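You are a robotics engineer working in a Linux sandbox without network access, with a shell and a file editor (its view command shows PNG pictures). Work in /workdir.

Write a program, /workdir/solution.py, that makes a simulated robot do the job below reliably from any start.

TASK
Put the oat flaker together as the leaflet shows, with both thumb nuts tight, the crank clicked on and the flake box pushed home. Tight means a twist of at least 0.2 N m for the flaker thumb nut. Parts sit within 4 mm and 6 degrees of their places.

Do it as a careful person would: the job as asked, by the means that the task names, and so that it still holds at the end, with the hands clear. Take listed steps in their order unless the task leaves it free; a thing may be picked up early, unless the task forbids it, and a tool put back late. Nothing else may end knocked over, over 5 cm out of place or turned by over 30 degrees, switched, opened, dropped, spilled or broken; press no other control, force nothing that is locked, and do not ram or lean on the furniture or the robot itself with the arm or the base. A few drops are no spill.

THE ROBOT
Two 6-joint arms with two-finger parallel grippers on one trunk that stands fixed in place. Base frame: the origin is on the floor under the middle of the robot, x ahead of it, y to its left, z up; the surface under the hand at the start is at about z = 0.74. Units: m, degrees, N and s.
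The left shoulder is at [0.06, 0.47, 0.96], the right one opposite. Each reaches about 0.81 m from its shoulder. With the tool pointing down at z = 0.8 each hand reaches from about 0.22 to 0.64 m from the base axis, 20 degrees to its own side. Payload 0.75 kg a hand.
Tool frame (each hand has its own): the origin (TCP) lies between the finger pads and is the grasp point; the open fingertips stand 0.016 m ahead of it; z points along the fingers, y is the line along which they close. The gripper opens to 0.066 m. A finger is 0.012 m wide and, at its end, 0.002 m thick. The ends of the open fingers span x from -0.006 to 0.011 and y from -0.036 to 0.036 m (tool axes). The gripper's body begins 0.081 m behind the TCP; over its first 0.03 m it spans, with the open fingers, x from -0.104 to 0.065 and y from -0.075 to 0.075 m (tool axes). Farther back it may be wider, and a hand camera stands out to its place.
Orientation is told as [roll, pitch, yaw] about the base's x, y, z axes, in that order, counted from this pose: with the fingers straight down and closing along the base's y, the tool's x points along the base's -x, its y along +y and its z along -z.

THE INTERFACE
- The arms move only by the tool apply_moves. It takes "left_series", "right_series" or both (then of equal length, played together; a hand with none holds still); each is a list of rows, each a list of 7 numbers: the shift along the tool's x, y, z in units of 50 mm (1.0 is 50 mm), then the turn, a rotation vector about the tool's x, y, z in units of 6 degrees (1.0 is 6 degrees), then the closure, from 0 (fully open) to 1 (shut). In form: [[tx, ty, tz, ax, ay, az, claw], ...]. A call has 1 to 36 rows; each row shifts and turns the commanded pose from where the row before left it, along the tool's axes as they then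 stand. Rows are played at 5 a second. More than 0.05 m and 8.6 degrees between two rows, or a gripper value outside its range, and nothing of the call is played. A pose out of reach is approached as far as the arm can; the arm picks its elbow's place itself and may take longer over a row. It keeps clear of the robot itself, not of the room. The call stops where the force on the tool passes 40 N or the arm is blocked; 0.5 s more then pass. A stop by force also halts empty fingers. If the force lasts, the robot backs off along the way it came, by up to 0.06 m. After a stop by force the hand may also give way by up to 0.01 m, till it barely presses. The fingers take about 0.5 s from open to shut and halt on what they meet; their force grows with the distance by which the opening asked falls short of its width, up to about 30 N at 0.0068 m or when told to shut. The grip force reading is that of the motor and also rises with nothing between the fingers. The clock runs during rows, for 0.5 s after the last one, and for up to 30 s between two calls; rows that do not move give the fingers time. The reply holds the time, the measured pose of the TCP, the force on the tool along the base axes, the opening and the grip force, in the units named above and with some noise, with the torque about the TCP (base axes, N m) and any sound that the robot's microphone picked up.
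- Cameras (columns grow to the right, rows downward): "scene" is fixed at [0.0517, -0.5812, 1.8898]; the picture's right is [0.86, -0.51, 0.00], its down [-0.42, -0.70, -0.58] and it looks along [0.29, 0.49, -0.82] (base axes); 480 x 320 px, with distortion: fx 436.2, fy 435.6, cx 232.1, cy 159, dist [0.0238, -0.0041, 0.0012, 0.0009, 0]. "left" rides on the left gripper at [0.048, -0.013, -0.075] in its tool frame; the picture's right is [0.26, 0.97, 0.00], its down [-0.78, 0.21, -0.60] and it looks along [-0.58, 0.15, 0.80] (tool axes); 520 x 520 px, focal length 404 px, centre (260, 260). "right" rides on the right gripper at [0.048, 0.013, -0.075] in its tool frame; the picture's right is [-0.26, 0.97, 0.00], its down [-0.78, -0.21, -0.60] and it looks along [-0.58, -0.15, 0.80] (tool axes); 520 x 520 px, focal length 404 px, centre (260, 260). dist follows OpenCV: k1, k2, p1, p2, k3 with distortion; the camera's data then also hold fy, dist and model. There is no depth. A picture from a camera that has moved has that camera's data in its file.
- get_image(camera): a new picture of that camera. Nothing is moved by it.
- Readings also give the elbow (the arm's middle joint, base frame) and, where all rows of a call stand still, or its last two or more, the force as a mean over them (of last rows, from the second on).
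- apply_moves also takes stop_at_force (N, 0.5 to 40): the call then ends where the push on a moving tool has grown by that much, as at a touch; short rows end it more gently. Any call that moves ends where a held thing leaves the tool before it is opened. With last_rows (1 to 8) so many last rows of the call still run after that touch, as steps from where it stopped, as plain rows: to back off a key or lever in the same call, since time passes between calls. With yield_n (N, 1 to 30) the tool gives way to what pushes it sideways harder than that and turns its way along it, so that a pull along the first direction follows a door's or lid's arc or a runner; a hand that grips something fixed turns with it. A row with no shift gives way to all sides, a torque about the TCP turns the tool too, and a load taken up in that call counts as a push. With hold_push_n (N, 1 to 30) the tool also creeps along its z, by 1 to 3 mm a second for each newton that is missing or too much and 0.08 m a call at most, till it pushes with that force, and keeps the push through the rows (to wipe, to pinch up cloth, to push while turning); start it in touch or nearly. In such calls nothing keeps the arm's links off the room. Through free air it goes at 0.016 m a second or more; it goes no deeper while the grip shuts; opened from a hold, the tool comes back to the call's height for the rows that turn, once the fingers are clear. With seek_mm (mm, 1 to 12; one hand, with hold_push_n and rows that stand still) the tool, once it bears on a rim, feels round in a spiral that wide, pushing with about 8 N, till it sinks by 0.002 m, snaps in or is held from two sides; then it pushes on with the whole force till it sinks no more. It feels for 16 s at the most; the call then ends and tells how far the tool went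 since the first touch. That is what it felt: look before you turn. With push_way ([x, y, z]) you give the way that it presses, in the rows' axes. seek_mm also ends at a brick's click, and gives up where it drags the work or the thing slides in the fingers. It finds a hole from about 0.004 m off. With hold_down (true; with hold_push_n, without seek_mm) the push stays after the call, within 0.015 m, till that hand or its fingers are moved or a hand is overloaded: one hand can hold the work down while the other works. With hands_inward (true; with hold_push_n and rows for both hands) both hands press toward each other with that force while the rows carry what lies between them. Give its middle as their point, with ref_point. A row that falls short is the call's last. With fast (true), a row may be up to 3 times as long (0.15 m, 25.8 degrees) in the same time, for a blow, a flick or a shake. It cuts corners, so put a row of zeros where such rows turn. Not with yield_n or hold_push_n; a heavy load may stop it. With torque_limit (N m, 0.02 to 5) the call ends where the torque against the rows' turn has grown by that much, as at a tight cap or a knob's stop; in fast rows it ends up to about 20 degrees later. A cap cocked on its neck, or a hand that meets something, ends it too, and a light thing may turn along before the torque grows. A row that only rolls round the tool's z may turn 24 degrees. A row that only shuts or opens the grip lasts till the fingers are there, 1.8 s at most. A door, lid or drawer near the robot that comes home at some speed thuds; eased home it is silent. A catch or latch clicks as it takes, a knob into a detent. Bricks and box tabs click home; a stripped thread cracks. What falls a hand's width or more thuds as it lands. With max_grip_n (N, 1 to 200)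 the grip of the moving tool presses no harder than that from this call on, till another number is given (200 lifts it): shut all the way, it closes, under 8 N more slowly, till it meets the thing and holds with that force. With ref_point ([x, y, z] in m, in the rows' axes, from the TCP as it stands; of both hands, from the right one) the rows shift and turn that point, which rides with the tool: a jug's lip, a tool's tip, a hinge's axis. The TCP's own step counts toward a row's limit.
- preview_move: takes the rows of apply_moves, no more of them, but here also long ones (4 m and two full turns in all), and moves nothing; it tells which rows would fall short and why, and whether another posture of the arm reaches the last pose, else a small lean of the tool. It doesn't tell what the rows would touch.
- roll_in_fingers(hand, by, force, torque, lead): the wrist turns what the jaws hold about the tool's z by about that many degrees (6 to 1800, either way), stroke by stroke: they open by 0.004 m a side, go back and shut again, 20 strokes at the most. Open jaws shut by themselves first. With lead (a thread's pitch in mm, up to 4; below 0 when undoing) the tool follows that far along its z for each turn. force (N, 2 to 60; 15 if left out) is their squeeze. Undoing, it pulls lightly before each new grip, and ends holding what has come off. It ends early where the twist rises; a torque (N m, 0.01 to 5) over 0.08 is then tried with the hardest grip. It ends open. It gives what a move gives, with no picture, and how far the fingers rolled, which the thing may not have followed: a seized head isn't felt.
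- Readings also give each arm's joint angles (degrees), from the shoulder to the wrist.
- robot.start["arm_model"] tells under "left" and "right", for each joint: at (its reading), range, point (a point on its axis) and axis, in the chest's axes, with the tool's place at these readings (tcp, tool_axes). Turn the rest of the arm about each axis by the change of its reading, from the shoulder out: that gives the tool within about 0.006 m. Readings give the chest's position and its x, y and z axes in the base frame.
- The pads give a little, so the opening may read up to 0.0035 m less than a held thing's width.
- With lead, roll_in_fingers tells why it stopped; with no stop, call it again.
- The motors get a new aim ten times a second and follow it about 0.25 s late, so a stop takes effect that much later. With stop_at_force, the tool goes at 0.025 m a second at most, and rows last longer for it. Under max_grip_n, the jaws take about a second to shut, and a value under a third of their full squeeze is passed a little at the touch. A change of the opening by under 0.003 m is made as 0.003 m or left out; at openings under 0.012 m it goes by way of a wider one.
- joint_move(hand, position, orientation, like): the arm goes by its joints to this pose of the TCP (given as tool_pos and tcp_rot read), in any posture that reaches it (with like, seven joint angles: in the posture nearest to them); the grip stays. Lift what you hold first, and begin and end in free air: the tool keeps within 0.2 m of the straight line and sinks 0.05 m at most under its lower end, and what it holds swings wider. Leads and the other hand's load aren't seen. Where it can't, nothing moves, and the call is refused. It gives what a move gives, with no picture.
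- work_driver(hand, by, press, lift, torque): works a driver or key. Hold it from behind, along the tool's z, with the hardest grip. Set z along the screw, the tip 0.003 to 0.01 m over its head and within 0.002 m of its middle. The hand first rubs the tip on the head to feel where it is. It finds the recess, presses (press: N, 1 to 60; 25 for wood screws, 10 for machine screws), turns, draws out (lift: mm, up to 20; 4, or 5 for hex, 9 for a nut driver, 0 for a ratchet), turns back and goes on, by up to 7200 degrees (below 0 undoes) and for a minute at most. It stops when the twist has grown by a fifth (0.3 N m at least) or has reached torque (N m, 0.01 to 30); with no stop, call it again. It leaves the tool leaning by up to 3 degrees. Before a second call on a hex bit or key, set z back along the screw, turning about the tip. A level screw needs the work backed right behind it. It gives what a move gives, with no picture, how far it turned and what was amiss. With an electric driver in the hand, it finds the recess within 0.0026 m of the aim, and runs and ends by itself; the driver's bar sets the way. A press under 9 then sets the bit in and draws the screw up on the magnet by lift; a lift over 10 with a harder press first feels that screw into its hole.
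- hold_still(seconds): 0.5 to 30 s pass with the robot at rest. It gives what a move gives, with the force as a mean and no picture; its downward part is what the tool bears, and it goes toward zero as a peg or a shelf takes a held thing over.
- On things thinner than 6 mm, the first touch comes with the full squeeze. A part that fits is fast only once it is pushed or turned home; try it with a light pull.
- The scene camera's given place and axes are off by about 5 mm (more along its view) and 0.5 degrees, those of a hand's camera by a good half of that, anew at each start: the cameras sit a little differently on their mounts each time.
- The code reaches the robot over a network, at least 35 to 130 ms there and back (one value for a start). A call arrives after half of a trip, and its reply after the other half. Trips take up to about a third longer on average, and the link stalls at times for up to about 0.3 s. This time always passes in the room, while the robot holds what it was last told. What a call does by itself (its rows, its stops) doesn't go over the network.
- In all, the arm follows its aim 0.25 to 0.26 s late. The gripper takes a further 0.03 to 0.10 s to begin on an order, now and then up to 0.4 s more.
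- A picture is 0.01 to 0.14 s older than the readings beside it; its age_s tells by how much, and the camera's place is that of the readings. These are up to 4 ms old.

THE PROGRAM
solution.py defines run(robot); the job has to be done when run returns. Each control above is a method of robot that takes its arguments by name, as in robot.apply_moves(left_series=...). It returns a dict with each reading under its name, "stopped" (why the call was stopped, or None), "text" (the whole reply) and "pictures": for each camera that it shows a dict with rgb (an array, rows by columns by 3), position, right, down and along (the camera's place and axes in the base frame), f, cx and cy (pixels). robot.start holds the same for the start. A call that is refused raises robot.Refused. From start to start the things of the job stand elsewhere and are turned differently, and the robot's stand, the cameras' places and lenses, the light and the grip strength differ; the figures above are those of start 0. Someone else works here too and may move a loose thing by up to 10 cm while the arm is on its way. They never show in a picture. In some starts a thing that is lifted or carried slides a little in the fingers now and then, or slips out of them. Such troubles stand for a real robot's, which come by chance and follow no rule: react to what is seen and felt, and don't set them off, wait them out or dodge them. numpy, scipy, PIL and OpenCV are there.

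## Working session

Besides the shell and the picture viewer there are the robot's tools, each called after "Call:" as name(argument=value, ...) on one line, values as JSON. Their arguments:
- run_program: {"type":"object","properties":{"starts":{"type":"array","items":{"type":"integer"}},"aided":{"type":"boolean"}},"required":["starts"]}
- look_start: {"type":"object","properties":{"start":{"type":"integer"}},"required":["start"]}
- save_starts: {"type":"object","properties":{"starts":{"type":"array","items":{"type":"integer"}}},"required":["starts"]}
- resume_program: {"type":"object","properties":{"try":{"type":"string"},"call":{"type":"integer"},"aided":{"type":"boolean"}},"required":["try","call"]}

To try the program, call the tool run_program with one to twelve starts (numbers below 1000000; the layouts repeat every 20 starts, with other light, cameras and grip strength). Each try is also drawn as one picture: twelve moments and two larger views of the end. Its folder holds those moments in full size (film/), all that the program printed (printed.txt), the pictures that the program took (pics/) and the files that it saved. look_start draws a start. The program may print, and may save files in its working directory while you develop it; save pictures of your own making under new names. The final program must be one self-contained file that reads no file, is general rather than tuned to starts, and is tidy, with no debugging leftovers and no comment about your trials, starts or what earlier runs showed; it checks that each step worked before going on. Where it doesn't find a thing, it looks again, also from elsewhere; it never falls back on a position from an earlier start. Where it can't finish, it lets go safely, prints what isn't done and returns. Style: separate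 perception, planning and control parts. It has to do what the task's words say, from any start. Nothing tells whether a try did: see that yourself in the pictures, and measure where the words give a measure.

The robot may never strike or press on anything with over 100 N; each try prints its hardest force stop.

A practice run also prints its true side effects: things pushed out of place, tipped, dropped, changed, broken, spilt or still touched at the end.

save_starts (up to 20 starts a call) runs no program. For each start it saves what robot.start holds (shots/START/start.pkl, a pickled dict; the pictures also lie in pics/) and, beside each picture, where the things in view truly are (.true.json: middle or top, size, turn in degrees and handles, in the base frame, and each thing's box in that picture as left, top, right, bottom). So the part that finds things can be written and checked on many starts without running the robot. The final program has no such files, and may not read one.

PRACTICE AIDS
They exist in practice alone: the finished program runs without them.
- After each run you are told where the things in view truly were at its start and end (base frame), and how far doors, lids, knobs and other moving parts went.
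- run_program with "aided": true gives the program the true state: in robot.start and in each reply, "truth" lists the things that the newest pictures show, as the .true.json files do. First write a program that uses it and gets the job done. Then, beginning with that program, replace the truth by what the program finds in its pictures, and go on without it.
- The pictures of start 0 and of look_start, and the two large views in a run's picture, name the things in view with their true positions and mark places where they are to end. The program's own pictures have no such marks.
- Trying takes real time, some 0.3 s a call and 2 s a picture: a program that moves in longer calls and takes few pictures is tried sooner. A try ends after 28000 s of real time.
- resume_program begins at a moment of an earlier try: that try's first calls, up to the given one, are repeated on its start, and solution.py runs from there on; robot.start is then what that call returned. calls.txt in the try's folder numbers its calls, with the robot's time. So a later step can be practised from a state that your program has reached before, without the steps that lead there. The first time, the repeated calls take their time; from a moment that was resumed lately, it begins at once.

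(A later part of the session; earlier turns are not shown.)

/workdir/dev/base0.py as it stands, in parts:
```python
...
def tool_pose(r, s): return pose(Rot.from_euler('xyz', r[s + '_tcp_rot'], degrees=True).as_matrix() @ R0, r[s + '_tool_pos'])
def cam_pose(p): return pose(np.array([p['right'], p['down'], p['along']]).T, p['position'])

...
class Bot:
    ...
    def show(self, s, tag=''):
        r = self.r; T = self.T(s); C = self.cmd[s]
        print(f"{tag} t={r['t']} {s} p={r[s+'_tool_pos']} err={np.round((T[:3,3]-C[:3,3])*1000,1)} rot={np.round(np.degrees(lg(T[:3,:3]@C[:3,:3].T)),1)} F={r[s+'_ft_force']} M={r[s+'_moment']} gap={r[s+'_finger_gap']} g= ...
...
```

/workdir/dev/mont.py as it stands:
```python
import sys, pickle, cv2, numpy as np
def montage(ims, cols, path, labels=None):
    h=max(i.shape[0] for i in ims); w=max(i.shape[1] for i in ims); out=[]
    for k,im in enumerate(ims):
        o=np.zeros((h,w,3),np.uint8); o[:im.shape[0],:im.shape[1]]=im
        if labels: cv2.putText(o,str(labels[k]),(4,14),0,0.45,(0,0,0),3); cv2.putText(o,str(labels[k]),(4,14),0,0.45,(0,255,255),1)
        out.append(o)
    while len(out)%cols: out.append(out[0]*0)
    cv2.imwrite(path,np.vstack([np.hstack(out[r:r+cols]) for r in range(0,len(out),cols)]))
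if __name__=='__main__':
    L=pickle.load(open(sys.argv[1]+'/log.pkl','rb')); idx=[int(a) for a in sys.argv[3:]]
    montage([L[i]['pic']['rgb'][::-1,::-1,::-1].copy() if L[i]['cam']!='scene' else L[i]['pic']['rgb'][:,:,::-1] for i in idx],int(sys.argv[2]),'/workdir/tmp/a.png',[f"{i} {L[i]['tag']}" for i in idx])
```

View /workdir/tmp/b.png

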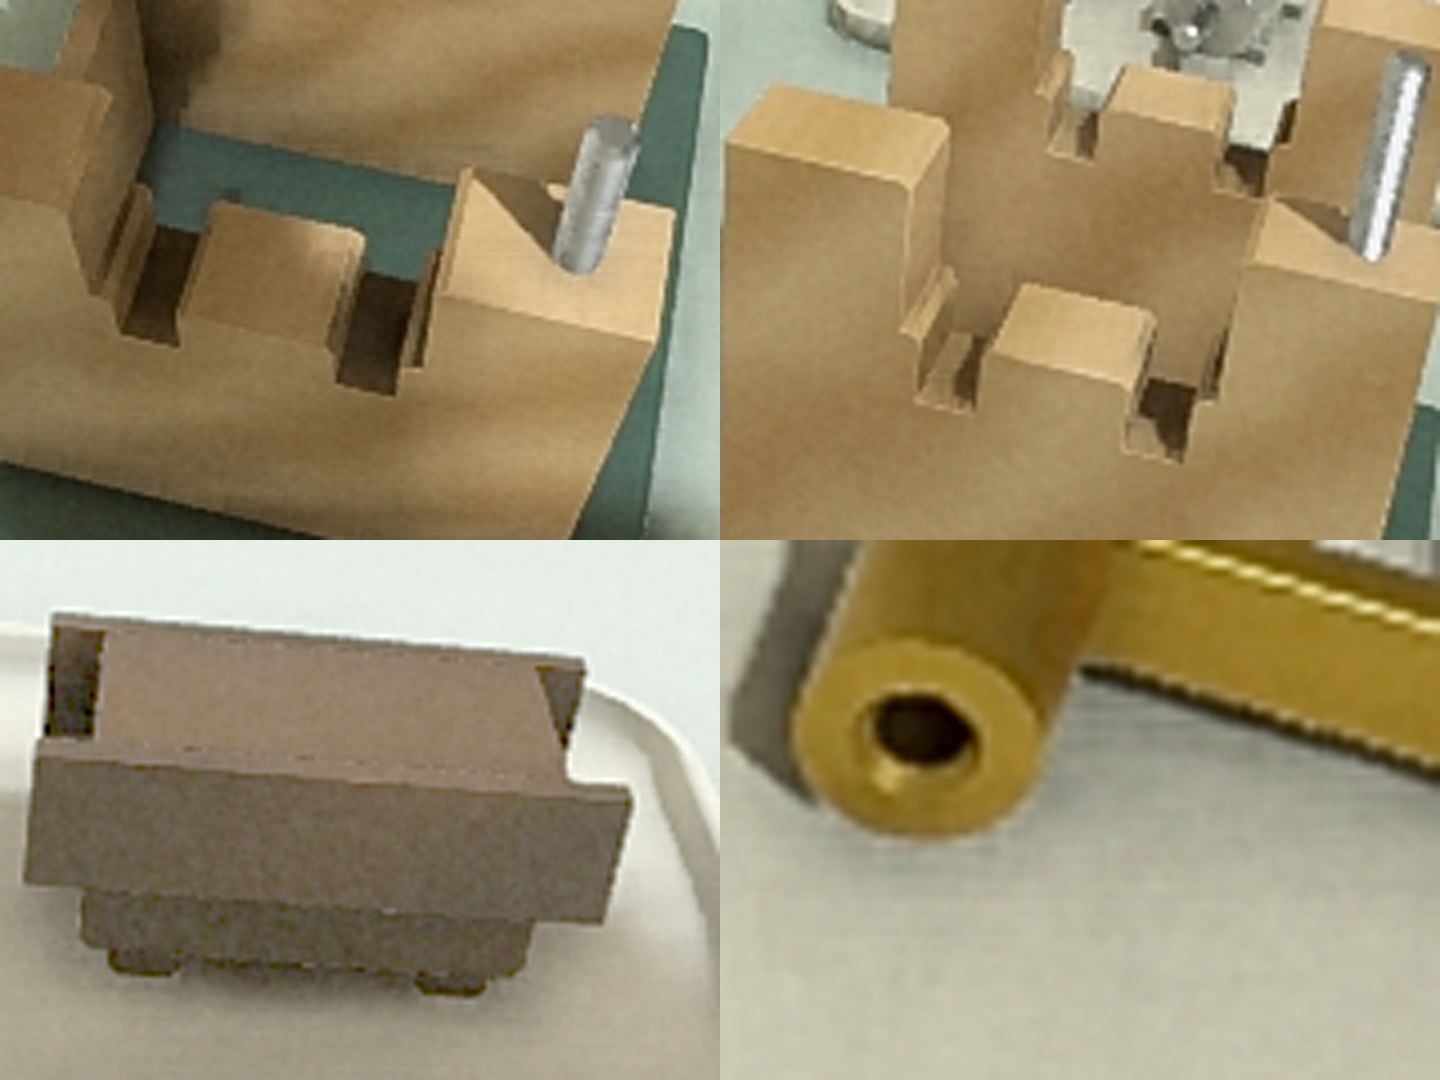

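```bash
cd /workdir && cat > src/a_geometry.py <<'EOF'
# ======================================================================================
# Geometry
# ======================================================================================

MM = 0.001
EX, EY, EZ = np.eye(3)
TOOL_DOWN = np.diag([-1.0, 1.0, -1.0])


def unit(v):
    return np.asarray(v, float) / np.linalg.norm(v)


def turn(vector):
    """Rotation matrix of a rotation vector (radians)."""
    return cv2.Rodrigues(np.asarray(vector, float))[0]


def turn_vector(matrix):
    return Rotation.from_matrix(matrix[:3, :3]).as_rotvec()


def about(axis, degrees):
    return turn(np.asarray(axis) * np.radians(degrees))


def pose(rotation=None, position=(0, 0, 0)):
    result = np.eye(4)
    if rotation is not None:
        result[:3, :3] = rotation
    result[:3, 3] = position
    return result


def inverse(a):
    return pose(a[:3, :3].T, -a[:3, :3].T @ a[:3, 3])


def carry(a, points):
    """Points given in the frame of pose a, told in a's parent frame."""
    return np.asarray(points, float) @ a[:3, :3].T + a[:3, 3]


def shifted(a, shift):
    return pose(a[:3, :3], a[:3, 3] + shift)


def nudged(a, step):
    """Pose a, shifted by step[:3] and turned about its own origin by step[3:] (parent's axes)."""
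    return pose(turn(step[3:]) @ a[:3, :3], a[:3, 3] + step[:3])


def difference(a, b):
    """The step that nudges b to a."""
    return np.r_[a[:3, 3] - b[:3, 3], turn_vector(a[:3, :3] @ b[:3, :3].T)]


def flat_pose(x, y, z, yaw=0.0):
    return pose(about(EZ, yaw), (x, y, z))


def heading(v):
    return np.degrees(np.arctan2(v[1], v[0]))


def wrapped(angle, period=360.0):
    return (angle + period / 2) % period - period / 2


def angle_between(a, b):
    return np.degrees(np.arccos(np.clip(unit(a) @ unit(b), -1, 1)))


def spread(shift_mm, turn_degrees):
    """Six standard deviations of a pose."""
    return np.r_[np.broadcast_to(shift_mm, 3) * MM, np.radians(np.broadcast_to(turn_degrees, 3))]


EOF
cat > src/b_shapes.py <<'EOF'
# ======================================================================================
# Shapes: every thing is a union of convex solids, given in mm
# ======================================================================================

BACKGROUND, WOOD, WALNUT, GREEN, BRASS, BLACK, STEEL, HOLE, FINGER = range(9)


def cuboid(x, y, z):
    return np.array(list(itertools.product(x, y, z)), float)


def slab(outline_xz, y):
    return np.array([(x, side, z) for x, z in outline_xz for side in y], float)


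def lathe(axis, centre, profile, facets=24):
    """Round solid along a base axis; the profile lists (place along the axis, radius)."""
    angles = np.arange(facets) * 2 * np.pi / facets
    ring = np.c_[np.cos(angles), np.sin(angles)] * (1 + (np.pi / facets) ** 2 / 3)
    return np.vstack([np.insert(centre + radius * ring, axis, along, axis=1) for along, radius in profile])


def funnel_walls(low, high, wall):
    """The four walls of a rectangular duct between two levels (half x, half y, z)."""
    walls = []
    for axis, sign in itertools.product((0, 1), (-1, 1)):
        corners = []
        for (half_x, half_y, z), inset, end in itertools.product((low, high), (0, wall), (-1, 1)):
            signs = (sign, end) if axis == 0 else (end, sign)
            corners.append((signs[0] * (half_x - inset), signs[1] * (half_y - inset), z))
        walls.append(np.array(corners))
    return walls


class Shape:
    """Faces and edges of a list of (material, corner points) solids."""

    def __init__(self, solids):
        planes, materials, starts, edges, corners = [], [], [], [], []
        for material, points in solids:
            hull = ConvexHull(points * MM)
            alike = np.abs(hull.equations[:, None] - hull.equations[None]).max(2) < 1e-6
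            firsts, face_of = np.unique(alike.argmax(1), return_inverse=True)
            for facet, neighbours in enumerate(hull.neighbors):
                for corner, other in enumerate(neighbours):
                    if other > facet and face_of[other] != face_of[facet]:
                        ends = np.delete(hull.simplices[facet], corner) + len(corners)
                        edges.append([*ends, face_of[facet] + len(planes), face_of[other] + len(planes)])
            starts.append(len(planes))
            planes.extend(hull.equations[firsts])
            materials.extend([material] * len(firsts))
            corners.extend(hull.points)
        self.planes, self.materials = np.array(planes), np.array(materials)
        self.edges, self.corners = np.array(edges), np.array(corners)
        self.solids = list(zip(starts, starts[1:] + [len(planes)]))
        self.balls = []
        for _, points in solids:
            middle = (points.min(0) + points.max(0)) / 2
            self.balls.append((middle * MM, np.linalg.norm(points - middle, axis=1).max() * MM))

    def cast(self, eye, rays):
        """Distance to the first face that each unit ray from the eye meets, and that face."""
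        distance, face = np.full(len(rays), np.inf), np.zeros(len(rays), int)
        heights = self.planes[:, :3] @ eye + self.planes[:, 3]
        for (first, last), (middle, radius) in zip(self.solids, self.balls):
            to_middle = middle - eye
            near = np.flatnonzero((rays @ to_middle) ** 2 > to_middle @ to_middle - radius ** 2)
            if not len(near):
                continue
            slopes = rays[near] @ self.planes[first:last, :3].T + 1e-12
            reach = -heights[first:last] / slopes
            entries = np.where(slopes < 0, reach, -np.inf)
            entry = entries.max(1)
            hit = (entry < np.where(slopes > 0, reach, np.inf).min(1)) & (entry > 0) & (entry < distance[near])
            distance[near[hit]] = entry[hit]
            face[near[hit]] = first + entries[hit].argmax(1)
        return distance, face

    def edge_samples(self, eye, spacing):
        """Edges (two corner numbers each) and places on them, a given view angle apart, that may show."""
        a, b, left, right = self.edges.T
        facing = self.planes[:, :3] @ eye + self.planes[:, 3] > 0
        sharp = (self.planes[left, :3] * self.planes[right, :3]).sum(1) < 0.9
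        shows = (facing[left] != facing[right]) | (facing[left] & sharp)
        rays = self.corners - eye
        rays /= np.linalg.norm(rays, axis=1)[:, None]
        lengths = np.linalg.norm(rays[a] - rays[b], axis=1) * shows
        ends = np.cumsum(lengths)
        places = np.arange(spacing / 2, ends[-1], spacing)
        edge = np.searchsorted(ends, places)
        return a[edge], b[edge], (ends[edge] - places) / lengths[edge]


EOF
cat > dev/pm.py <<'EOF'
# parametric models for measuring
import itertools, pickle, sys, json, time
import numpy as np, cv2
from scipy.spatial import ConvexHull
from scipy.spatial.transform import Rotation
for f in ('a_geometry','b_shapes'): exec(open(f'/workdir/src/{f}.py').read())
from types import SimpleNamespace as NS
from mont import montage
def frame(p):
    S=[(GREEN,np.vstack([cuboid((p.bx-p.bl,p.bx+p.bl),(-p.bw,p.bw),(1,p.bh-1.2)),cuboid((p.bx-p.bl+1.2,p.bx+p.bl-1.2),(-p.bw+1.2,p.bw-1.2),(0,p.bh))])),(WOOD,cuboid((p.wx0,p.wx1),(-p.yi,p.yi),(p.bh,p.wz)))]
    for s in (-1,1):
        y=(s*p.yi,s*p.yo)
        S.append((WOOD,cuboid((-p.cx,p.cx),y,(p.bh,p.sz))))
        S.append((WOOD,slab([(e*x,z) for e in(-1,1) for x,z in ((p.s0,p.sz),(p.s0,p.nz-p.c1),(p.s0-p.c1,p.nz))],y)))
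        for e in (-1,1):
            S.append((WOOD,slab([(e*x,z) for x,z in ((p.s1,p.sz),(p.s1,p.nz-p.c1),(p.s1+p.c1,p.nz),(p.cx,p.nz),(p.cx,p.sz))],y)))
            S.append((WOOD,slab([(e*x,z) for x,z in ((p.nx,p.nz),(p.nx,p.top-p.c2),(p.nx+p.c2,p.top),(p.cx,p.top),(p.cx,p.nz))],y)))
        S.append((STEEL,lathe(2,(-s*p.tx,s*p.ty),[(p.top,p.tr),(p.tz-.8,p.tr),(p.tz,p.tr-.8)],12)))
    return S
def block(p):
    S=[(WALNUT,slab([(e*x,z) for e in (-1,1) for x,z in ((p.cx-1.5,p.z0),(p.cx,p.z0+1.5),(p.cx,p.h))],(-p.yi,p.yi)))]
    for s in (-1,1):
        S.append((WALNUT,cuboid((-p.fx,p.fx),(s*p.yi,s*p.yo),(p.z1,p.h))))
        S.append((WALNUT,cuboid((s*p.f0,s*p.f1),(-p.yi,p.yi),(0,p.z0))))
    return S
def cover(p):
    S=[(WOOD,cuboid((-p.x,p.x),(-p.y,p.y),(0,p.t)))]
    S+=[(STEEL,w) for w in funnel_walls((p.cx,p.cy,p.t),(p.cx,p.cy,p.h),p.w)]
    S+=[(HOLE,lathe(2,(-s*p.hx,s*p.hy),[(p.t-1,p.hr),(p.t+.02,p.hr)],12)) for s in (-1,1)]
    S+=[(HOLE,lathe(2,(0,0),[(p.t-1,p.r),(p.t+.02,p.r)]))]
    return S
def hopper(p):
    L=[(p.nx,p.ny,0),(p.nx,p.ny,p.z0),(p.x,p.y,p.z1),(p.x,p.y,p.h)]
    return [(STEEL,w) for a,b in zip(L,L[1:]) for w in funnel_walls(a,b,p.w)]
def box(p):
    S=[(WOOD,w) for w in funnel_walls((p.x,p.y,0),(p.x,p.y,p.h),p.w)]+[(WOOD,cuboid((-p.x+p.w,p.x-p.w),(-p.y+p.w,p.y-p.w),(0,p.fl)))]
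    S+=[(WALNUT,cuboid((-p.x-p.ft,-p.x),(-p.fy,p.fy),(0,p.fh))),(WALNUT,lathe(0,(0,p.kz),[(-p.x-p.ft,p.r0),(-p.kx,p.r1)]))]
    return S
def short(p): return [(STEEL,lathe(1,(0,0),[(-p.l,p.r),(p.l,p.r)])),(STEEL,lathe(1,(0,0),[(-p.a,p.ar-1),(-p.a+1,p.ar),(p.b-1,p.ar),(p.b,p.ar-1)],12))]
def crank(p):
    return [(BRASS,lathe(1,(0,0),[(0,p.r),(-p.l,p.r)])),(HOLE,lathe(1,(0,0),[(.02,p.hr),(-1,p.hr)],12)),(BRASS,cuboid((-p.al,0),(-p.a0,-p.a1),(-p.aw,p.aw))),
     (WALNUT,lathe(1,(-p.gx,0),[(-p.g0,p.gr-p.c),(-p.g0-p.d,p.gr),(-p.g1+p.d,p.gr),(-p.g1,p.gr-p.c)]))]
def nut(p): return [(BLACK,lathe(2,(0,0),[(0,p.r0),(p.z,p.r0)])),(BLACK,lathe(2,(0,0),[(p.z,p.r),(p.h,p.r)])),(HOLE,lathe(2,(0,0),[(p.h-1,p.hr),(p.h+.02,p.hr)],12))]
P0=dict(frame=dict(bx=5,bl=66,bw=80,bh=12,wx0=44,wx1=50,wz=60,yi=26,yo=46,cx=50,sz=95,s0=11.2,s1=19.8,nz=106,c1=1.5,nx=23.5,top=130,c2=1.5,tx=40,ty=36,tr=3,tz=155),
 block=dict(cx=23,z0=4,h=28.5,yi=10,fx=28,yo=12.5,z1=14,f0=12,f1=19),
 cover=dict(x=50,y=46,t=8,cx=19,cy=21,h=22,w=3,hx=40,hy=36,hr=3.7,r=12),
 hopper=dict(nx=14,ny=16,z0=16,x=44,y=29,z1=60,h=72,w=2),
 box=dict(x=48,y=23,h=44,w=3,fl=3,ft=6,fy=27,fh=52,kz=26,r0=6,r1=9,kx=74),
 short=dict(l=25,r=15,a=46,b=46,ar=4),long=dict(l=25,r=15,a=76,b=46,ar=4),
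 crank=dict(r=11,l=26,hr=5.5,al=60,a0=20,a1=26,aw=7,gx=56,g0=27,g1=74,gr=10,c=3,d=4),
 nut=dict(r0=8.5,z=14,r=13,h=26,hr=3))
FN=dict(frame=frame,block=block,cover=cover,hopper=hopper,box=box,short=short,long=short,crank=crank,nut=nut)
def true_pose(t):
    n=t['name']; c=np.array(t['centre']); y=t['yaw']
    def mk(yaw,off,z): T=flat_pose(c[0],c[1],z,yaw); T[:2,3]-=(T[:3,:3]@np.array(off)*MM)[:2]; return T
    if n=='oat flaker frame': return 'frame',mk(y+90,(5,0,0),.74)
    if n=='bearing block': return 'block',mk(y+90,(0,0,0),.7437)
    if n=='flaker cover': return 'cover',mk(y+90,(0,0,0),.7437)
    if n=='hopper': return 'hopper',mk(y+90,(0,0,0),.7437)
    if n=='flake box': return 'box',mk(y+90,(-13,0,0),.7437)
    if n=='flaker thumb nut': return 'nut',mk(y+90,(0,0,0),.7437)
    if n=='crank': return 'crank',mk(y-180,(-27.5,-37,0),.7547)
    if n=='short-axle roller': return 'short',mk(y+137.5,(0,0,0),.7587)
    if n=='long-axle roller': return 'long',mk(y-157.3,(0,-15,0),.7587)
    return None,None
def cam_pose(p): return pose(Rotation.from_matrix(np.array([p['right'], p['down'], p['along']]).T).as_matrix(), p['position'])
F=404.; C0=259.5
def proj(X): return X[:,:2]/X[:,2:]*F+C0
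def samples(shape,T,others=(),spacing=3):
    eye=inverse(T)[:3,3]; a,b,f=shape.edge_samples(eye,spacing/F)
    Pm=shape.corners[a]*f[:,None]+shape.corners[b]*(1-f[:,None]); X=carry(T,Pm); D=(shape.corners[a]-shape.corners[b])@T[:3,:3].T
    u=proj(X); ok=(X[:,2]>.02)&(u>4).all(1)&(u<515).all(1); a,b,f,Pm,X,D,u=[v[ok] for v in (a,b,f,Pm,X,D,u)]
    t=D[:,:2]-X[:,:2]/X[:,2:]*D[:,2:]; n=np.c_[-t[:,1],t[:,0]]; n/=np.linalg.norm(n,axis=1)[:,None]+1e-12
    off=np.c_[n,0*n[:,0]]*X[:,2:]*0.7/F; rays=np.vstack([X-off,X+off,X]); rays/=np.linalg.norm(rays,axis=1)[:,None]
    dist=np.full(len(rays),9.); mat=np.zeros(len(rays),int); nor=np.zeros((len(rays),3))
    for sh,Ts in [(shape,T)]+list(others):
        d,fc=sh.cast(inverse(Ts)[:3,3],rays@Ts[:3,:3]); h=d<dist; dist[h]=d[h]; mat[h]=sh.materials[fc[h]]; nor[h]=sh.planes[fc[h],:3]@Ts[:3,:3].T
    N=len(X); dist=dist.reshape(3,N); mat=mat.reshape(3,N); nor=nor.reshape(3,N,3)
    vis=dist[2]>np.linalg.norm(X,axis=1)-3e-4
    w=np.where(mat[0]!=mat[1],1,np.where((nor[0]*nor[1]).sum(1)<0.9,.6,np.where(np.abs(dist[0]-dist[1])>.004,.3,0)))
    ok=vis&(w>0)
    return NS(a=a[ok],b=b[ok],f=f[ok],P=Pm[ok],u=u[ok],n=n[ok],w=w[ok],mat=mat[:2,ok].T)
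def feats(rgb):
    l=np.log(cv2.GaussianBlur(rgb.astype(np.float32),(0,0),0.7)+12)
    f=np.dstack([l.mean(2),2*(l[...,0]-l[...,1]),1.5*(l[...,1]-l[...,2])])
    return cv2.Sobel(f,-1,1,0)/8,cv2.Sobel(f,-1,0,1)/8
def profiles(G,u,n,R):
    s=np.arange(-R,R+.01,.5); g=0;h=0
    t=np.c_[n[:,1],-n[:,0]]
    for k in (-1.5,0,1.5):
        q=((u+k*t)[:,None]+n[:,None]*s[None,:,None]).astype(np.float32)
        gx,gy=[cv2.remap(x,q[...,0],q[...,1],cv2.INTER_CUBIC) for x in G]
        g=g+(gx*n[:,0,None,None]+gy*n[:,1,None,None])/3; h=h+(gx*t[:,0,None,None]+gy*t[:,1,None,None])/3
    m=np.linalg.norm(g,axis=2); e=np.maximum(0,m-2*np.linalg.norm(h,axis=2))
    pk=np.zeros_like(m,bool); pk[:,1:-1]=(m[:,1:-1]>m[:,:-2])&(m[:,1:-1]>=m[:,2:])
    d=np.zeros_like(m); d[:,1:-1]=np.clip((m[:,:-2]-m[:,2:])/(2*(m[:,:-2]-2*m[:,1:-1]+m[:,2:])-1e-9),-.5,.5)
    return s+.5*d, pk*e**2/(e**2+.025**2)
def jac(S,T):
    X=carry(T,S.P); g=np.c_[S.n,-(S.n*X[:,:2]).sum(1)/X[:,2]]*F/X[:,2:]
    return np.c_[g,np.cross(X-T[:3,3],g)],g,((proj(X)-S.u)*S.n).sum(1)
def assoc(s,e,cur,sig):
    k=e*np.exp(-.5*((s-cur[:,None])/sig)**2); tot=k.sum(1)
    return (k*s).sum(1)/(tot+1e-9)-cur*(tot>1e-9), tot/(tot+.15), k.max(1)
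def fit(shape,T,G,mask,others=(),sigs=(6,4,2.5,1.5,1),prior=spread(15,5)):
    T0=T
    for sig in sigs:
        S=samples(shape,T,others)
        if len(S.u)<20: return T,0,0
        w0=S.w*mask[S.u[:,1].astype(int),S.u[:,0].astype(int)]
        s,e=profiles(G,S.u,S.n,sig*3)
        for it in range(5):
            J,g,cur=jac(S,T); r,w,q=assoc(s,e,cur,sig); w=w*w0/sig**2/4
            T=nudged(T,np.linalg.solve((J.T*w)@J+np.diag(prior**-2.),(J.T*w)@r+difference(T0,T)/prior**2))
    return T,(q*w0).sum()/(w0.sum()+1e-9),w0.sum()
def shift_search(shape,T,G,mask,R=60):
    S=samples(shape,T,spacing=5)
    if len(S.u)<20: return T
    M=[]
    for k in range(8):
        c,s=np.cos(k*np.pi/8),np.sin(k*np.pi/8)
        e=np.maximum(0,np.linalg.norm(G[0]*c+G[1]*s,axis=2)-2*np.linalg.norm(G[1]*c-G[0]*s,axis=2)); e=e*e/(e*e+.04**2)*mask
        M.append(np.pad(cv2.GaussianBlur(cv2.dilate(e,np.ones((5,5))),(0,0),2),R))
    sc=0; b=np.round(np.arctan2(S.n[:,1],S.n[:,0])/(np.pi/8)).astype(int)%8
    for (x,y),k,w in zip(np.round(S.u).astype(int),b,S.w): sc=sc+w*M[k][y:y+2*R+1,x:x+2*R+1]
    y,x=np.unravel_index(sc.argmax(),sc.shape); c=S.u.mean(0)
    a=unit([*(c-C0),F]); d=unit([*(c+[x-R,y-R]-C0),F])
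    return pose(turn(np.cross(a,d)))@T
def finger_mask(side):
    m=np.ones((520,520),np.uint8)
    for poly in ([(0,0),(95,0),(150,290),(128,328),(0,240)],[(520,85),(380,345),(380,395),(520,390)]):
        p=np.array(poly); 
        if side=='right': p[:,0]=519-p[:,0]
        cv2.fillPoly(m,[519-p],0)
    return cv2.erode(m,np.ones((15,15))).astype(np.float32)
def draw(rgb,items,k=2):
    im=cv2.resize((255*(rgb[:,:,::-1]/255.)**.7).astype('uint8'),None,fx=k,fy=k,interpolation=cv2.INTER_CUBIC)
    for i,(sh,T) in enumerate(items):
        S=samples(sh,T,items[:i]+items[i+1:])
        for u,w in zip(S.u,S.w): cv2.circle(im,tuple(np.round(((u+.5)*k-.5)*16).astype(int)),12,(0,0,255) if w==1 else (255,0,0),-1,cv2.LINE_AA,4)
    return im[::-1,::-1].copy()
EOF
cat > dev/m1.py <<'EOF'
from pm import *
np.set_printoptions(precision=1,suppress=True,linewidth=200)
L=pickle.load(open('/workdir/runs/004_start15/log.pkl','rb'))
things={}
for l in L:
    for t in l['truth']:
        n,T=true_pose(t)
        if n: things[(n,tuple(t['centre']))]=T
SH={n:Shape(FN[n](NS(**P0[n]))) for n in FN}
obs=[];ims=[]
for i,l in enumerate(L):
    G=feats(l['pic']['rgb']); C=cam_pose(l['pic']); m=finger_mask(l['cam'])
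    # whole scene as one shape
    sol=[(mat,carry(pose(T[:3,:3],T[:3,3]*1000),p)) for (n,_),T in things.items() for mat,p in FN[n](NS(**P0[n])) if np.linalg.norm(T[:3,3]-C[:3,3])<.45]
    sh=Shape(sol); T=shift_search(sh,inverse(C),G,m)
    O=pose(None,carry(C,[0,0,.15])); sh2=Shape([(a,p-O[:3,3]*1000) for a,p in sol])
    T,q,n=fit(sh2,T@O,G,m,sigs=(10,7,5,4,2.5,1.5)); T=T@inverse(O)
    d=difference(inverse(T),C); print(i,l['tag'],round(q,2),d[:3]*1000,np.degrees(d[3:]))
    obs.append(inverse(T)); ims.append(draw(l['pic']['rgb'],[(sh,T)],1))
pickle.dump((things,obs),open('/workdir/tmp/m1.pkl','wb'))
idx=[0,2,5,10,16,23,28,33,43]
montage([ims[i] for i in idx],3,'/workdir/tmp/a.png',idx)
EOF
cd dev && time python3 m1.py
```

```text
Traceback (most recent call last):
  File "/workdir/dev/m1.py", line 7, in <module>
    n,T=true_pose(t)
        ~~~~~~~~~^^^
  File "/workdir/dev/pm.py", line 54, in true_pose
    n=t['name']; c=np.array(t['centre']); y=t['yaw']
                                            ~^^^^^^^
KeyError: 'yaw'

real	0m0.427s
user	0m0.426s
sys	0m0.130s
```

View /workdir/tmp/a.png

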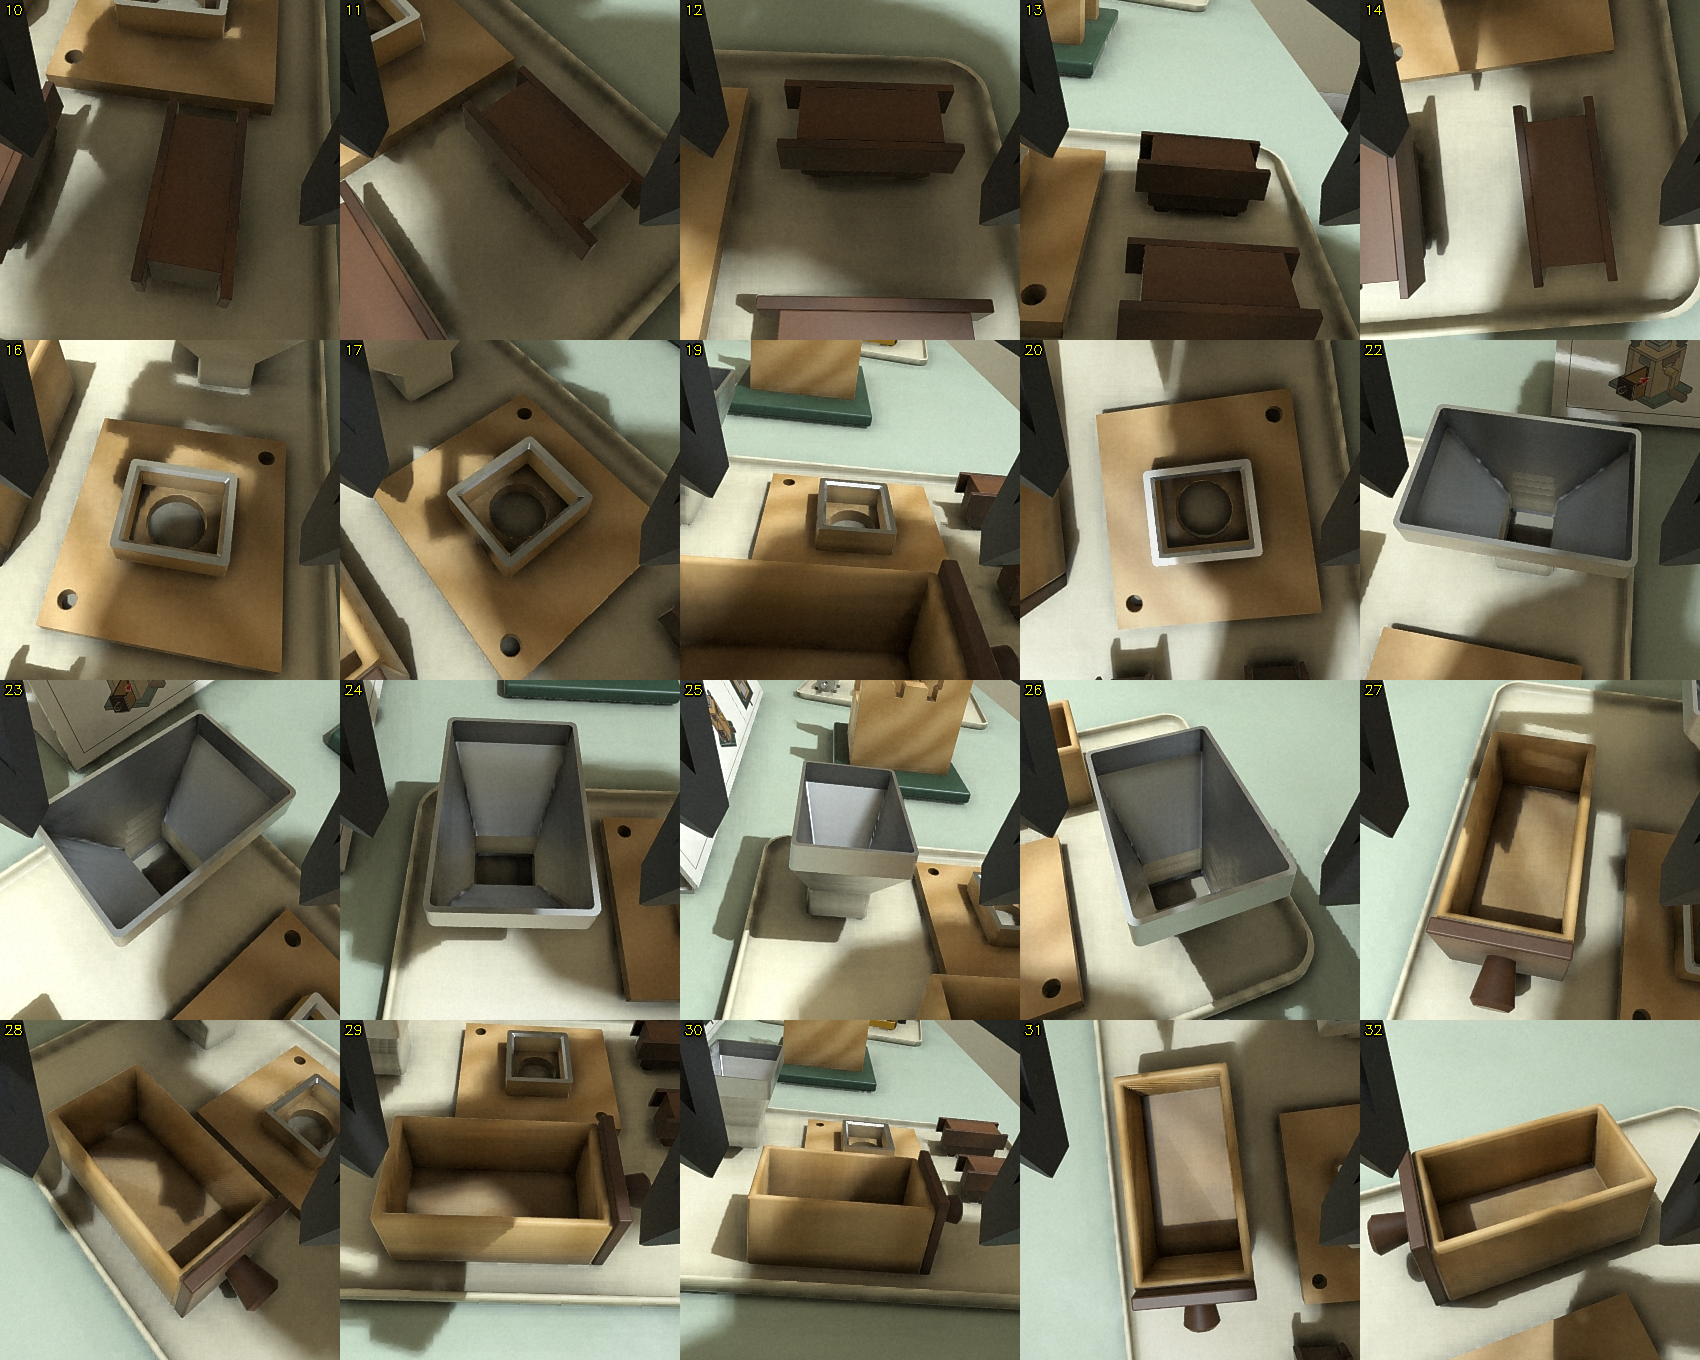

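```bash
cd /workdir/dev && sed -i "s/c=np.array(t\['centre'\]); y=t\['yaw'\]/c=np.array(t.get('centre',[0,0,0])); y=t.get('yaw',0)/" pm.py
time python3 m1.py
```

```text
0 frame 0.54 [ 0.8  8.6 -0.7] [ 1.7  1.9 -2.4]
1 frame 0.51 [-2.8  2.2  2.4] [ 1.9  1.4 -1.6]
2 frame 0.54 [-7.3 -1.3  5.6] [ 2.2  0.9 -1.5]
3 frame 0.55 [-9.  -2.1  8.2] [ 2.   0.3 -2.8]
4 frame 0.51 [-5.6  3.6  1.9] [ 1.7  2.7 -0.6]
5 frame 0.55 [-7.2 -4.2 15.4] [ 1.8  0.4 -2.3]
6 frame 0.54 [-0.8 -1.2  3.9] [ 2.9  1.9 -1.1]
7 frame 0.54 [8.4 8.5 2.2] [ 3.6  1.7 -0.6]
8 frame 0.53 [-5.3 13.   0.4] [ 0.9  1.  -2.9]
9 frame 0.41 [ -6.6   1.1 -18.2] [ 4.   2.1 -3.2]
10 block 0.6 [6.4 4.9 1.6] [ 0.5  3.4 -1.5]
11 block 0.64 [6.6 1.9 0.8] [ 1.3  3.1 -1.9]
12 block 0.57 [5.  0.4 0.3] [ 1.4  2.9 -1.6]
13 block 0.51 [ 6.5 -2.7 -1.1] [-3.1  0.4 -3.4]
14 block 0.59 [10.1  6.4  5.3] [-2.   4.2 -0.9]
15 block 0.39 [ 12.8 -11.7   1.4] [4.2 6.1 0.8]
16 cover 0.55 [ 4.8  4.2 -0.4] [ 0.4  2.8 -2. ]
17 cover 0.6 [ 5.1 -0.   0. ] [ 0.8  2.7 -1.9]
18 cover 0.6 [ 5.4 -1.4 -1.5] [ 0.4  3.2 -2.1]
19 cover 0.47 [ 9.6  0.8 -3.6] [-3.2  1.7 -3.9]
20 cover 0.6 [6.4 7.1 3.6] [-2.1  3.4 -2.2]
21 cover 0.6 [ 3.9 11.2 -0.7] [ 0.3  3.1 -1.7]
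22 hopper 0.66 [5.7 2.4 1.2] [ 1.   3.6 -2.2]
23 hopper 0.7 [7.4 2.7 1.6] [ 0.   3.9 -2.5]
24 hopper 0.61 [ 4.4 -0.2 -1.5] [ 0.   2.9 -2.4]
25 hopper 0.58 [ 5.1 -0.3  1.3] [-1.8  1.1 -3.5]
26 hopper 0.63 [3.2 8.7 1.4] [-0.1  3.9 -2. ]
27 box 0.54 [ 9.2 -0.1  2.4] [ 0.2  4.1 -1.9]
28 box 0.55 [ 6.5 -0.1 -0.3] [-0.7  2.8 -2.4]
29 box 0.54 [ 6.8 -4.1 -4.5] [-1.1  3.  -2.5]
30 box 0.58 [ 9.7 -5.8 -6. ] [-3.4  1.  -3.6]
31 box 0.64 [14.9 -0.2  2.3] [-0.8  5.5 -1.8]
32 box 0.69 [ 4.2  5.5 -4.5] [ 0.8  3.5 -1.8]
33 short 0.56 [-14.4   4.   -2. ] [-1.2 -2.9  2.7]
34 short 0.61 [-5.9 -2.2  0.1] [ 0.7 -1.5  2.4]
35 short 0.63 [-1.3 -0.3  3.2] [-0.  -1.1  2.5]
36 short 0.67 [ 0.2 -3.2  3.1] [-0.1 -2.4  1.9]
37 short 0.58 [-5.   5.   5.1] [1.  0.9 2.5]
38 long 0.68 [-6.8 -0.1  1.9] [ 0.8 -0.3  2.7]
39 long 0.63 [-2.  -0.   5.4] [-0.3  0.3  2.5]
40 long 0.61 [-1.6  0.6  1.2] [ 0.2 -1.3  2.3]
41 long 0.72 [-1.  -2.9 -0.5] [ 0.7 -2.5  1.4]
42 long 0.52 [-0.5  2.   6. ] [2.  2.3 2.3]
43 crank 0.6 [-6.8  1.1  1.6] [ 0.4 -0.2  2.8]
44 crank 0.53 [-3.6  0.   1.1] [-0.1 -0.7  2.7]
45 crank 0.57 [2.7 0.1 2. ] [0.5 0.3 3.3]
46 crank 0.67 [ 3.1 -2.4 -1.3] [ 1.  -2.2  2.4]
47 crank 0.6 [-8.6 -5.1  2.4] [ 3.1 -1.   3.1]
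48 crank 0.58 [-7.4  8.1 -2.5] [-1.2  0.3  3.1]
49 crank 0.66 [-12.2   6.3   6.4] [2.3 0.4 3.5]
50 nut 0.67 [-5.2  1.3  0.8] [ 0.4 -0.4  2.6]
51 nut 0.59 [-2.5 -0.1  2.6] [-0.1 -0.6  2.6]
52 nut 0.63 [ 2.3 -0.7  0.6] [ 0.9 -0.6  3.1]
53 nut 0.69 [ 3.6 -3.3 -0.4] [ 0.4 -2.3  2.2]
54 nut 0.64 [-2.2  1.3  3.1] [0.9 0.6 3. ]
55 nut 0.53 [-7.8  7.4  1.5] [-0.6 -0.7  4.2]
56 nut 0.7 [-7.5 14.3 -5.7] [-2.2  1.3  3.5]
real	0m23.538s
user	0m23.451s
sys	0m1.165s
```

```bash
cd /workdir/dev && cat > m2.py <<'EOF'
from pm import *
import os
np.set_printoptions(precision=1,suppress=True,linewidth=200)
L=pickle.load(open('/workdir/runs/004_start15/log.pkl','rb'))
things0,cams=pickle.load(open('/workdir/tmp/m1.pkl','rb')); things=dict(things0)
P={n:dict(v) for n,v in P0.items()}
if len(sys.argv)>1:
    P,things,cams=pickle.load(open('/workdir/tmp/m2.pkl','rb')); exec(sys.argv[1])
Pp={n:dict(v) for n,v in P.items()}
KNOWN=dict(frame='bl bw tz',block='h fx yo',cover='x y h',hopper='x y h',box='fy fh',short='r a b',long='r a b',crank='r g1',nut='h')
keys=list(things); pidx={}; k=6*len(L)+6*len(keys)
for n in P:
    for a in P[n]: pidx[n,a]=k; k+=1
NV=k
Gs=[feats(l['pic']['rgb']) for l in L]; masks={s:finger_mask(s) for s in ('left','right')}
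def corners(n,p): return np.vstack([x for _,x in FN[n](NS(**p))])*MM
for sig in ((6,6,5,5,4,4,3,3,2,2,1.5,1.5,1,1,1) if len(sys.argv)==1 else (3,3,2,2,1.5,1.5,1,1,1)):
    SH={n:Shape(FN[n](NS(**P[n]))) for n in FN}
    dC={n:np.array([(corners(n,{**P[n],a:P[n][a]+.01})-corners(n,P[n]))/.01 for a in P[n]]) for n in P}
    H=np.zeros((NV,NV)); g=np.zeros(NV); Q={}; Qi={}
    for i,l in enumerate(L):
        Ci=inverse(cams[i]); items=[(SH[n],Ci@T) for (n,_),T in things.items()]
        for j,(sh,T) in enumerate(items):
            n=keys[j][0]
            if np.linalg.norm(T[:3,3])>.42 or T[2,3]<.03: continue
            S=samples(sh,T,items[:j]+items[j+1:])
            if len(S.u)<20: continue
            w0=S.w*masks[l['cam']][S.u[:,1].astype(int),S.u[:,0].astype(int)]
            s,e=profiles(Gs[i],S.u,S.n,sig*3); _,gc,cur=jac(S,T); r,w,q=assoc(s,e,cur,sig); w=w*w0/sig**2/4
            gw=gc@cams[i][:3,:3].T; W=things[keys[j]]; Xw=carry(W,S.P)
            dP=dC[n][:,S.a]*S.f[None,:,None]+dC[n][:,S.b]*(1-S.f[None,:,None])
            J=np.c_[-gw,-np.cross(Xw-cams[i][:3,3],gw),gw,np.cross(Xw-W[:3,3],gw),np.einsum('pnk,nk->np',dP,gw@W[:3,:3])]
            ix=np.r_[6*i+np.arange(6),6*len(L)+6*j+np.arange(6),[pidx[n,a] for a in P[n]]]
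            H[np.ix_(ix,ix)]+=(J.T*w)@J; g[ix]+=(J.T*w)@r
            Q[n]=Q.get(n,0)+np.array([(q*w0).sum(),w0.sum()]); Qi[i]=Qi.get(i,0)+np.array([(q*w0).sum(),w0.sum()])
        H[6*i+np.arange(6),6*i+np.arange(6)]+=spread(10,3)**-2.
    for j,key in enumerate(keys):
        sp=spread((.4,.4,.3 if key[0]!='frame' else .02),(.05,.05,.4)); 
        if key[0] in('frame','box','crank'): sp[:2]=(3e-3,.4e-3)
        if key[0]=='crank': sp[3:5]=.02
        ix=6*len(L)+6*j+np.arange(6); H[ix,ix]+=sp**-2.; g[ix]+=difference(things0[key],things[key])/sp**2
    for (n,a),k in pidx.items():
        kn=a in KNOWN[n].split(); sp=.03 if kn else 3
        H[k,k]+=sp**-2; g[k]+=((P0 if kn else Pp)[n][a]-P[n][a])/sp**2
    d=np.linalg.solve(H,g)*(1.3 if sig>1 else 1)
    for i in range(len(L)): cams[i]=nudged(cams[i],d[6*i:6*i+6])
    for j,key in enumerate(keys): things[key]=nudged(things[key],d[6*len(L)+6*j:][:6])
    for (n,a),k in pidx.items(): P[n][a]+=d[k]
print({n:round(float(v[0]/v[1]),2) for n,v in Q.items()}); print({n:round(float(v[0]/v[1]),2) for n,v in Qi.items()})
for n in P: print(n,' '.join(f'{a}={v:.1f}' for a,v in P[n].items()))
for key in keys: d=difference(things[key],things0[key]); print(key,d[:3]*1000,np.degrees(d[3:]))
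pickle.dump((P,things,cams),open('/workdir/tmp/m2.pkl','wb'))
EOF
cat > m3.py <<'EOF'
from pm import *
L=pickle.load(open('/workdir/runs/004_start15/log.pkl','rb'))
P,things,cams=pickle.load(open('/workdir/tmp/m2.pkl','rb'))
SH={n:Shape(FN[n](NS(**P[n]))) for n in FN}; ims=[]
for a in sys.argv[1:]:
    i,x,y=map(int,a.split(','))
    ims.append(draw(L[i]['pic']['rgb'],[(SH[n],inverse(cams[i])@T) for (n,_),T in things.items()])[2*y:2*y+520,2*x:2*x+520])
montage(ims,3,'/workdir/tmp/a.png',sys.argv[1:])
EOF
time python3 m2.py && python3 m3.py 2,120,140 13,150,260 16,120,220 25,130,200 29,120,200 43,110,70
```

```text
{'cover': 0.71, 'frame': 0.62, 'long': 0.54, 'crank': 0.65, 'block': 0.65, 'hopper': 0.68, 'box': 0.57, 'short': 0.48, 'nut': 0.56}
{0: 0.7, 1: 0.65, 2: 0.68, 3: 0.7, 4: 0.69, 5: 0.68, 6: 0.62, 7: 0.67, 8: 0.69, 9: 0.28, 10: 0.74, 11: 0.73, 12: 0.69, 13: 0.71, 14: 0.75, 15: 0.36, 16: 0.66, 17: 0.7, 18: 0.52, 19: 0.6, 20: 0.71, 21: 0.7, 22: 0.73, 23: 0.77, 24: 0.72, 25: 0.67, 26: 0.73, 27: 0.59, 28: 0.61, 29: 0.65, 30: 0.62, 31: 0.6, 32: 0.71, 33: 0.43, 34: 0.52, 35: 0.55, 36: 0.58, 37: 0.52, 38: 0.57, 39: 0.62, 40: 0.55, 41: 0.64, 42: 0.51, 43: 0.62, 44: 0.55, 45: 0.55, 46: 0.62, 47: 0.61, 48: 0.6, 49: 0.59, 50: 0.56, 51: 0.6, 52: 0.62, 53: 0.68, 54: 0.52, 55: 0.49, 56: 0.62}
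frame bx=-0.2 bl=66.0 bw=80.0 bh=11.8 wx0=44.4 wx1=50.0 wz=68.1 yi=28.1 yo=46.3 cx=50.0 sz=86.0 s0=11.1 s1=22.0 nz=98.3 c1=-0.1 nx=23.1 top=123.3 c2=0.1 tx=38.9 ty=36.9 tr=0.1 tz=155.0
block cx=22.3 z0=4.1 h=28.5 yi=9.9 fx=28.0 yo=12.6 z1=14.1 f0=10.5 f1=20.9
cover x=50.0 y=46.0 t=7.7 cx=20.2 cy=23.2 h=22.0 w=3.1 hx=39.0 hy=37.0 hr=3.6 r=12.9
hopper nx=14.8 ny=17.4 z0=20.6 x=44.0 y=29.0 z1=58.3 h=72.0 w=2.1
box x=48.7 y=26.6 h=45.5 w=1.8 fl=0.6 ft=5.4 fy=27.0 fh=52.0 kz=27.9 r0=5.8 r1=8.8 kx=71.3
short l=25.5 r=15.0 a=46.0 b=46.0 ar=2.4
long l=25.3 r=15.0 a=76.0 b=46.0 ar=3.8
crank r=10.9 l=25.8 hr=8.7 al=61.9 a0=24.0 a1=24.4 aw=7.7 gx=54.6 g0=24.5 g1=74.0 gr=10.7 c=3.6 d=0.4
nut r0=9.0 z=15.0 r=13.2 h=26.0 hr=3.1
('short', (0.551, -0.14, 0.759)) [ 0.3 -0.7 -0.2] [-0. -0.  0.]
('long', (0.484, -0.144, 0.759)) [ 0.3 -0.4 -0.2] [-0.   0.   0.3]
('block', (0.339, 0.341, 0.758)) [-0.6 -0.  -0.3] [0.  0.  0.4]
('block', (0.338, 0.406, 0.758)) [-0.   0.  -0.3] [0.  0.  0.3]
('cover', (0.433, 0.363, 0.755)) [ 0.3  0.6 -0.1] [ 0.  -0.   0.3]
('hopper', (0.538, 0.352, 0.78)) [ 0.3  0.3 -0.1] [0.  0.  0.3]
('box', (0.446, 0.461, 0.77)) [-2.   0.7 -0.2] [0.  0.  0.3]
('nut', (0.373, -0.2, 0.757)) [-0.3 -0.4 -0.3] [-0.  0. -0.]
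('nut', (0.319, -0.191, 0.757)) [-0.4  0.4 -0.1] [-0.  0. -0.]
('crank', (0.378, -0.127, 0.755)) [ 0.3 -0.5 -0. ] [ 1.2 -0.9 -0.1]
('frame', (0.475, 0.13, 0.817)) [ 5.3 -0.1  0. ] [ 0.   0.  -0.2]
real	0m22.239s
user	0m27.099s
sys	0m0.528s
```

```bash
cd /workdir/dev && sed -i 's/else (3,3,2,2,1.5,1.5,1,1,1)/else (2,2,1.5,1.5,1.5,1,1,1,1,.7,.7,.7)/' m2.py && python3 m2.py "P['frame'].update(tr=3,tz=152,c1=1.5,c2=1.5,nx=22.6,s0=11.5,s1=20.5);P['short']['ar']=4;P['crank'].update(hr=5.5,a0=21,a1=26,g0=26.5,d=4);P['box'].update(w=3,fl=3)" && python3 m3.py 2,120,140 13,150,260 16,120,220 25,130,200 29,120,200 43,110,140
```

```text
{'cover': 0.66, 'frame': 0.57, 'long': 0.49, 'crank': 0.67, 'block': 0.61, 'hopper': 0.63, 'box': 0.6, 'short': 0.5, 'nut': 0.46}
{0: 0.64, 1: 0.62, 2: 0.62, 3: 0.65, 4: 0.67, 5: 0.62, 6: 0.6, 7: 0.58, 8: 0.63, 9: 0.22, 10: 0.69, 11: 0.67, 12: 0.67, 13: 0.67, 14: 0.74, 15: 0.3, 16: 0.61, 17: 0.67, 18: 0.44, 19: 0.57, 20: 0.67, 21: 0.67, 22: 0.72, 23: 0.74, 24: 0.65, 25: 0.61, 26: 0.68, 27: 0.62, 28: 0.57, 29: 0.6, 30: 0.62, 31: 0.66, 32: 0.77, 33: 0.39, 34: 0.51, 35: 0.53, 36: 0.59, 37: 0.45, 38: 0.57, 39: 0.56, 40: 0.48, 41: 0.61, 42: 0.44, 43: 0.58, 44: 0.53, 45: 0.49, 46: 0.57, 47: 0.62, 48: 0.58, 49: 0.58, 50: 0.5, 51: 0.56, 52: 0.59, 53: 0.61, 54: 0.44, 55: 0.42, 56: 0.57}
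frame bx=-0.2 bl=66.0 bw=80.0 bh=12.2 wx0=44.5 wx1=50.1 wz=68.3 yi=28.2 yo=46.3 cx=50.2 sz=86.6 s0=11.2 s1=20.1 nz=99.0 c1=1.5 nx=23.1 top=123.8 c2=0.0 tx=39.2 ty=37.2 tr=2.9 tz=155.0
block cx=22.3 z0=4.0 h=28.5 yi=9.8 fx=27.9 yo=12.6 z1=13.7 f0=10.3 f1=20.1
cover x=50.0 y=46.0 t=7.8 cx=20.2 cy=23.3 h=22.0 w=3.0 hx=38.9 hy=37.0 hr=3.7 r=12.9
hopper nx=14.9 ny=17.4 z0=20.6 x=44.0 y=29.0 z1=58.3 h=72.0 w=2.1
box x=48.7 y=26.7 h=45.1 w=3.7 fl=2.8 ft=5.6 fy=27.0 fh=52.0 kz=27.7 r0=5.7 r1=8.7 kx=71.4
short l=25.2 r=15.1 a=46.0 b=46.0 ar=4.0
long l=25.3 r=15.1 a=76.0 b=46.0 ar=4.0
crank r=10.9 l=25.9 hr=5.2 al=61.6 a0=19.2 a1=24.7 aw=6.2 gx=55.0 g0=24.1 g1=74.0 gr=10.6 c=2.7 d=3.7
nut r0=9.0 z=15.3 r=13.3 h=26.0 hr=3.1
('short', (0.551, -0.14, 0.759)) [ 0.  -1.1 -0.2] [-0.   0.  -0.4]
('long', (0.484, -0.144, 0.759)) [ 0.4 -0.6 -0.2] [-0.1  0.   0.3]
('block', (0.339, 0.341, 0.758)) [-0.6  0.3 -0.4] [-0.   0.   0.4]
('block', (0.338, 0.406, 0.758)) [ 0.   0.3 -0.4] [-0.   0.   0.3]
('cover', (0.433, 0.363, 0.755)) [ 0.3  1.  -0.2] [ 0.  -0.   0.4]
('hopper', (0.538, 0.352, 0.78)) [ 0.3  0.7 -0.2] [-0.   0.   0.4]
('box', (0.446, 0.461, 0.77)) [-1.7  1.1  0. ] [ 0.  -0.   0.4]
('nut', (0.373, -0.2, 0.757)) [-0.1 -0.9 -0.4] [-0.  0. -0.]
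('nut', (0.319, -0.191, 0.757)) [-0.4 -0.1 -0.3] [-0.  0. -0.]
('crank', (0.378, -0.127, 0.755)) [ 0.4 -0.7 -0.5] [-0.2 -0.  -0.2]
('frame', (0.475, 0.13, 0.817)) [5.3 0.1 0. ] [ 0.   0.  -0.1]
```

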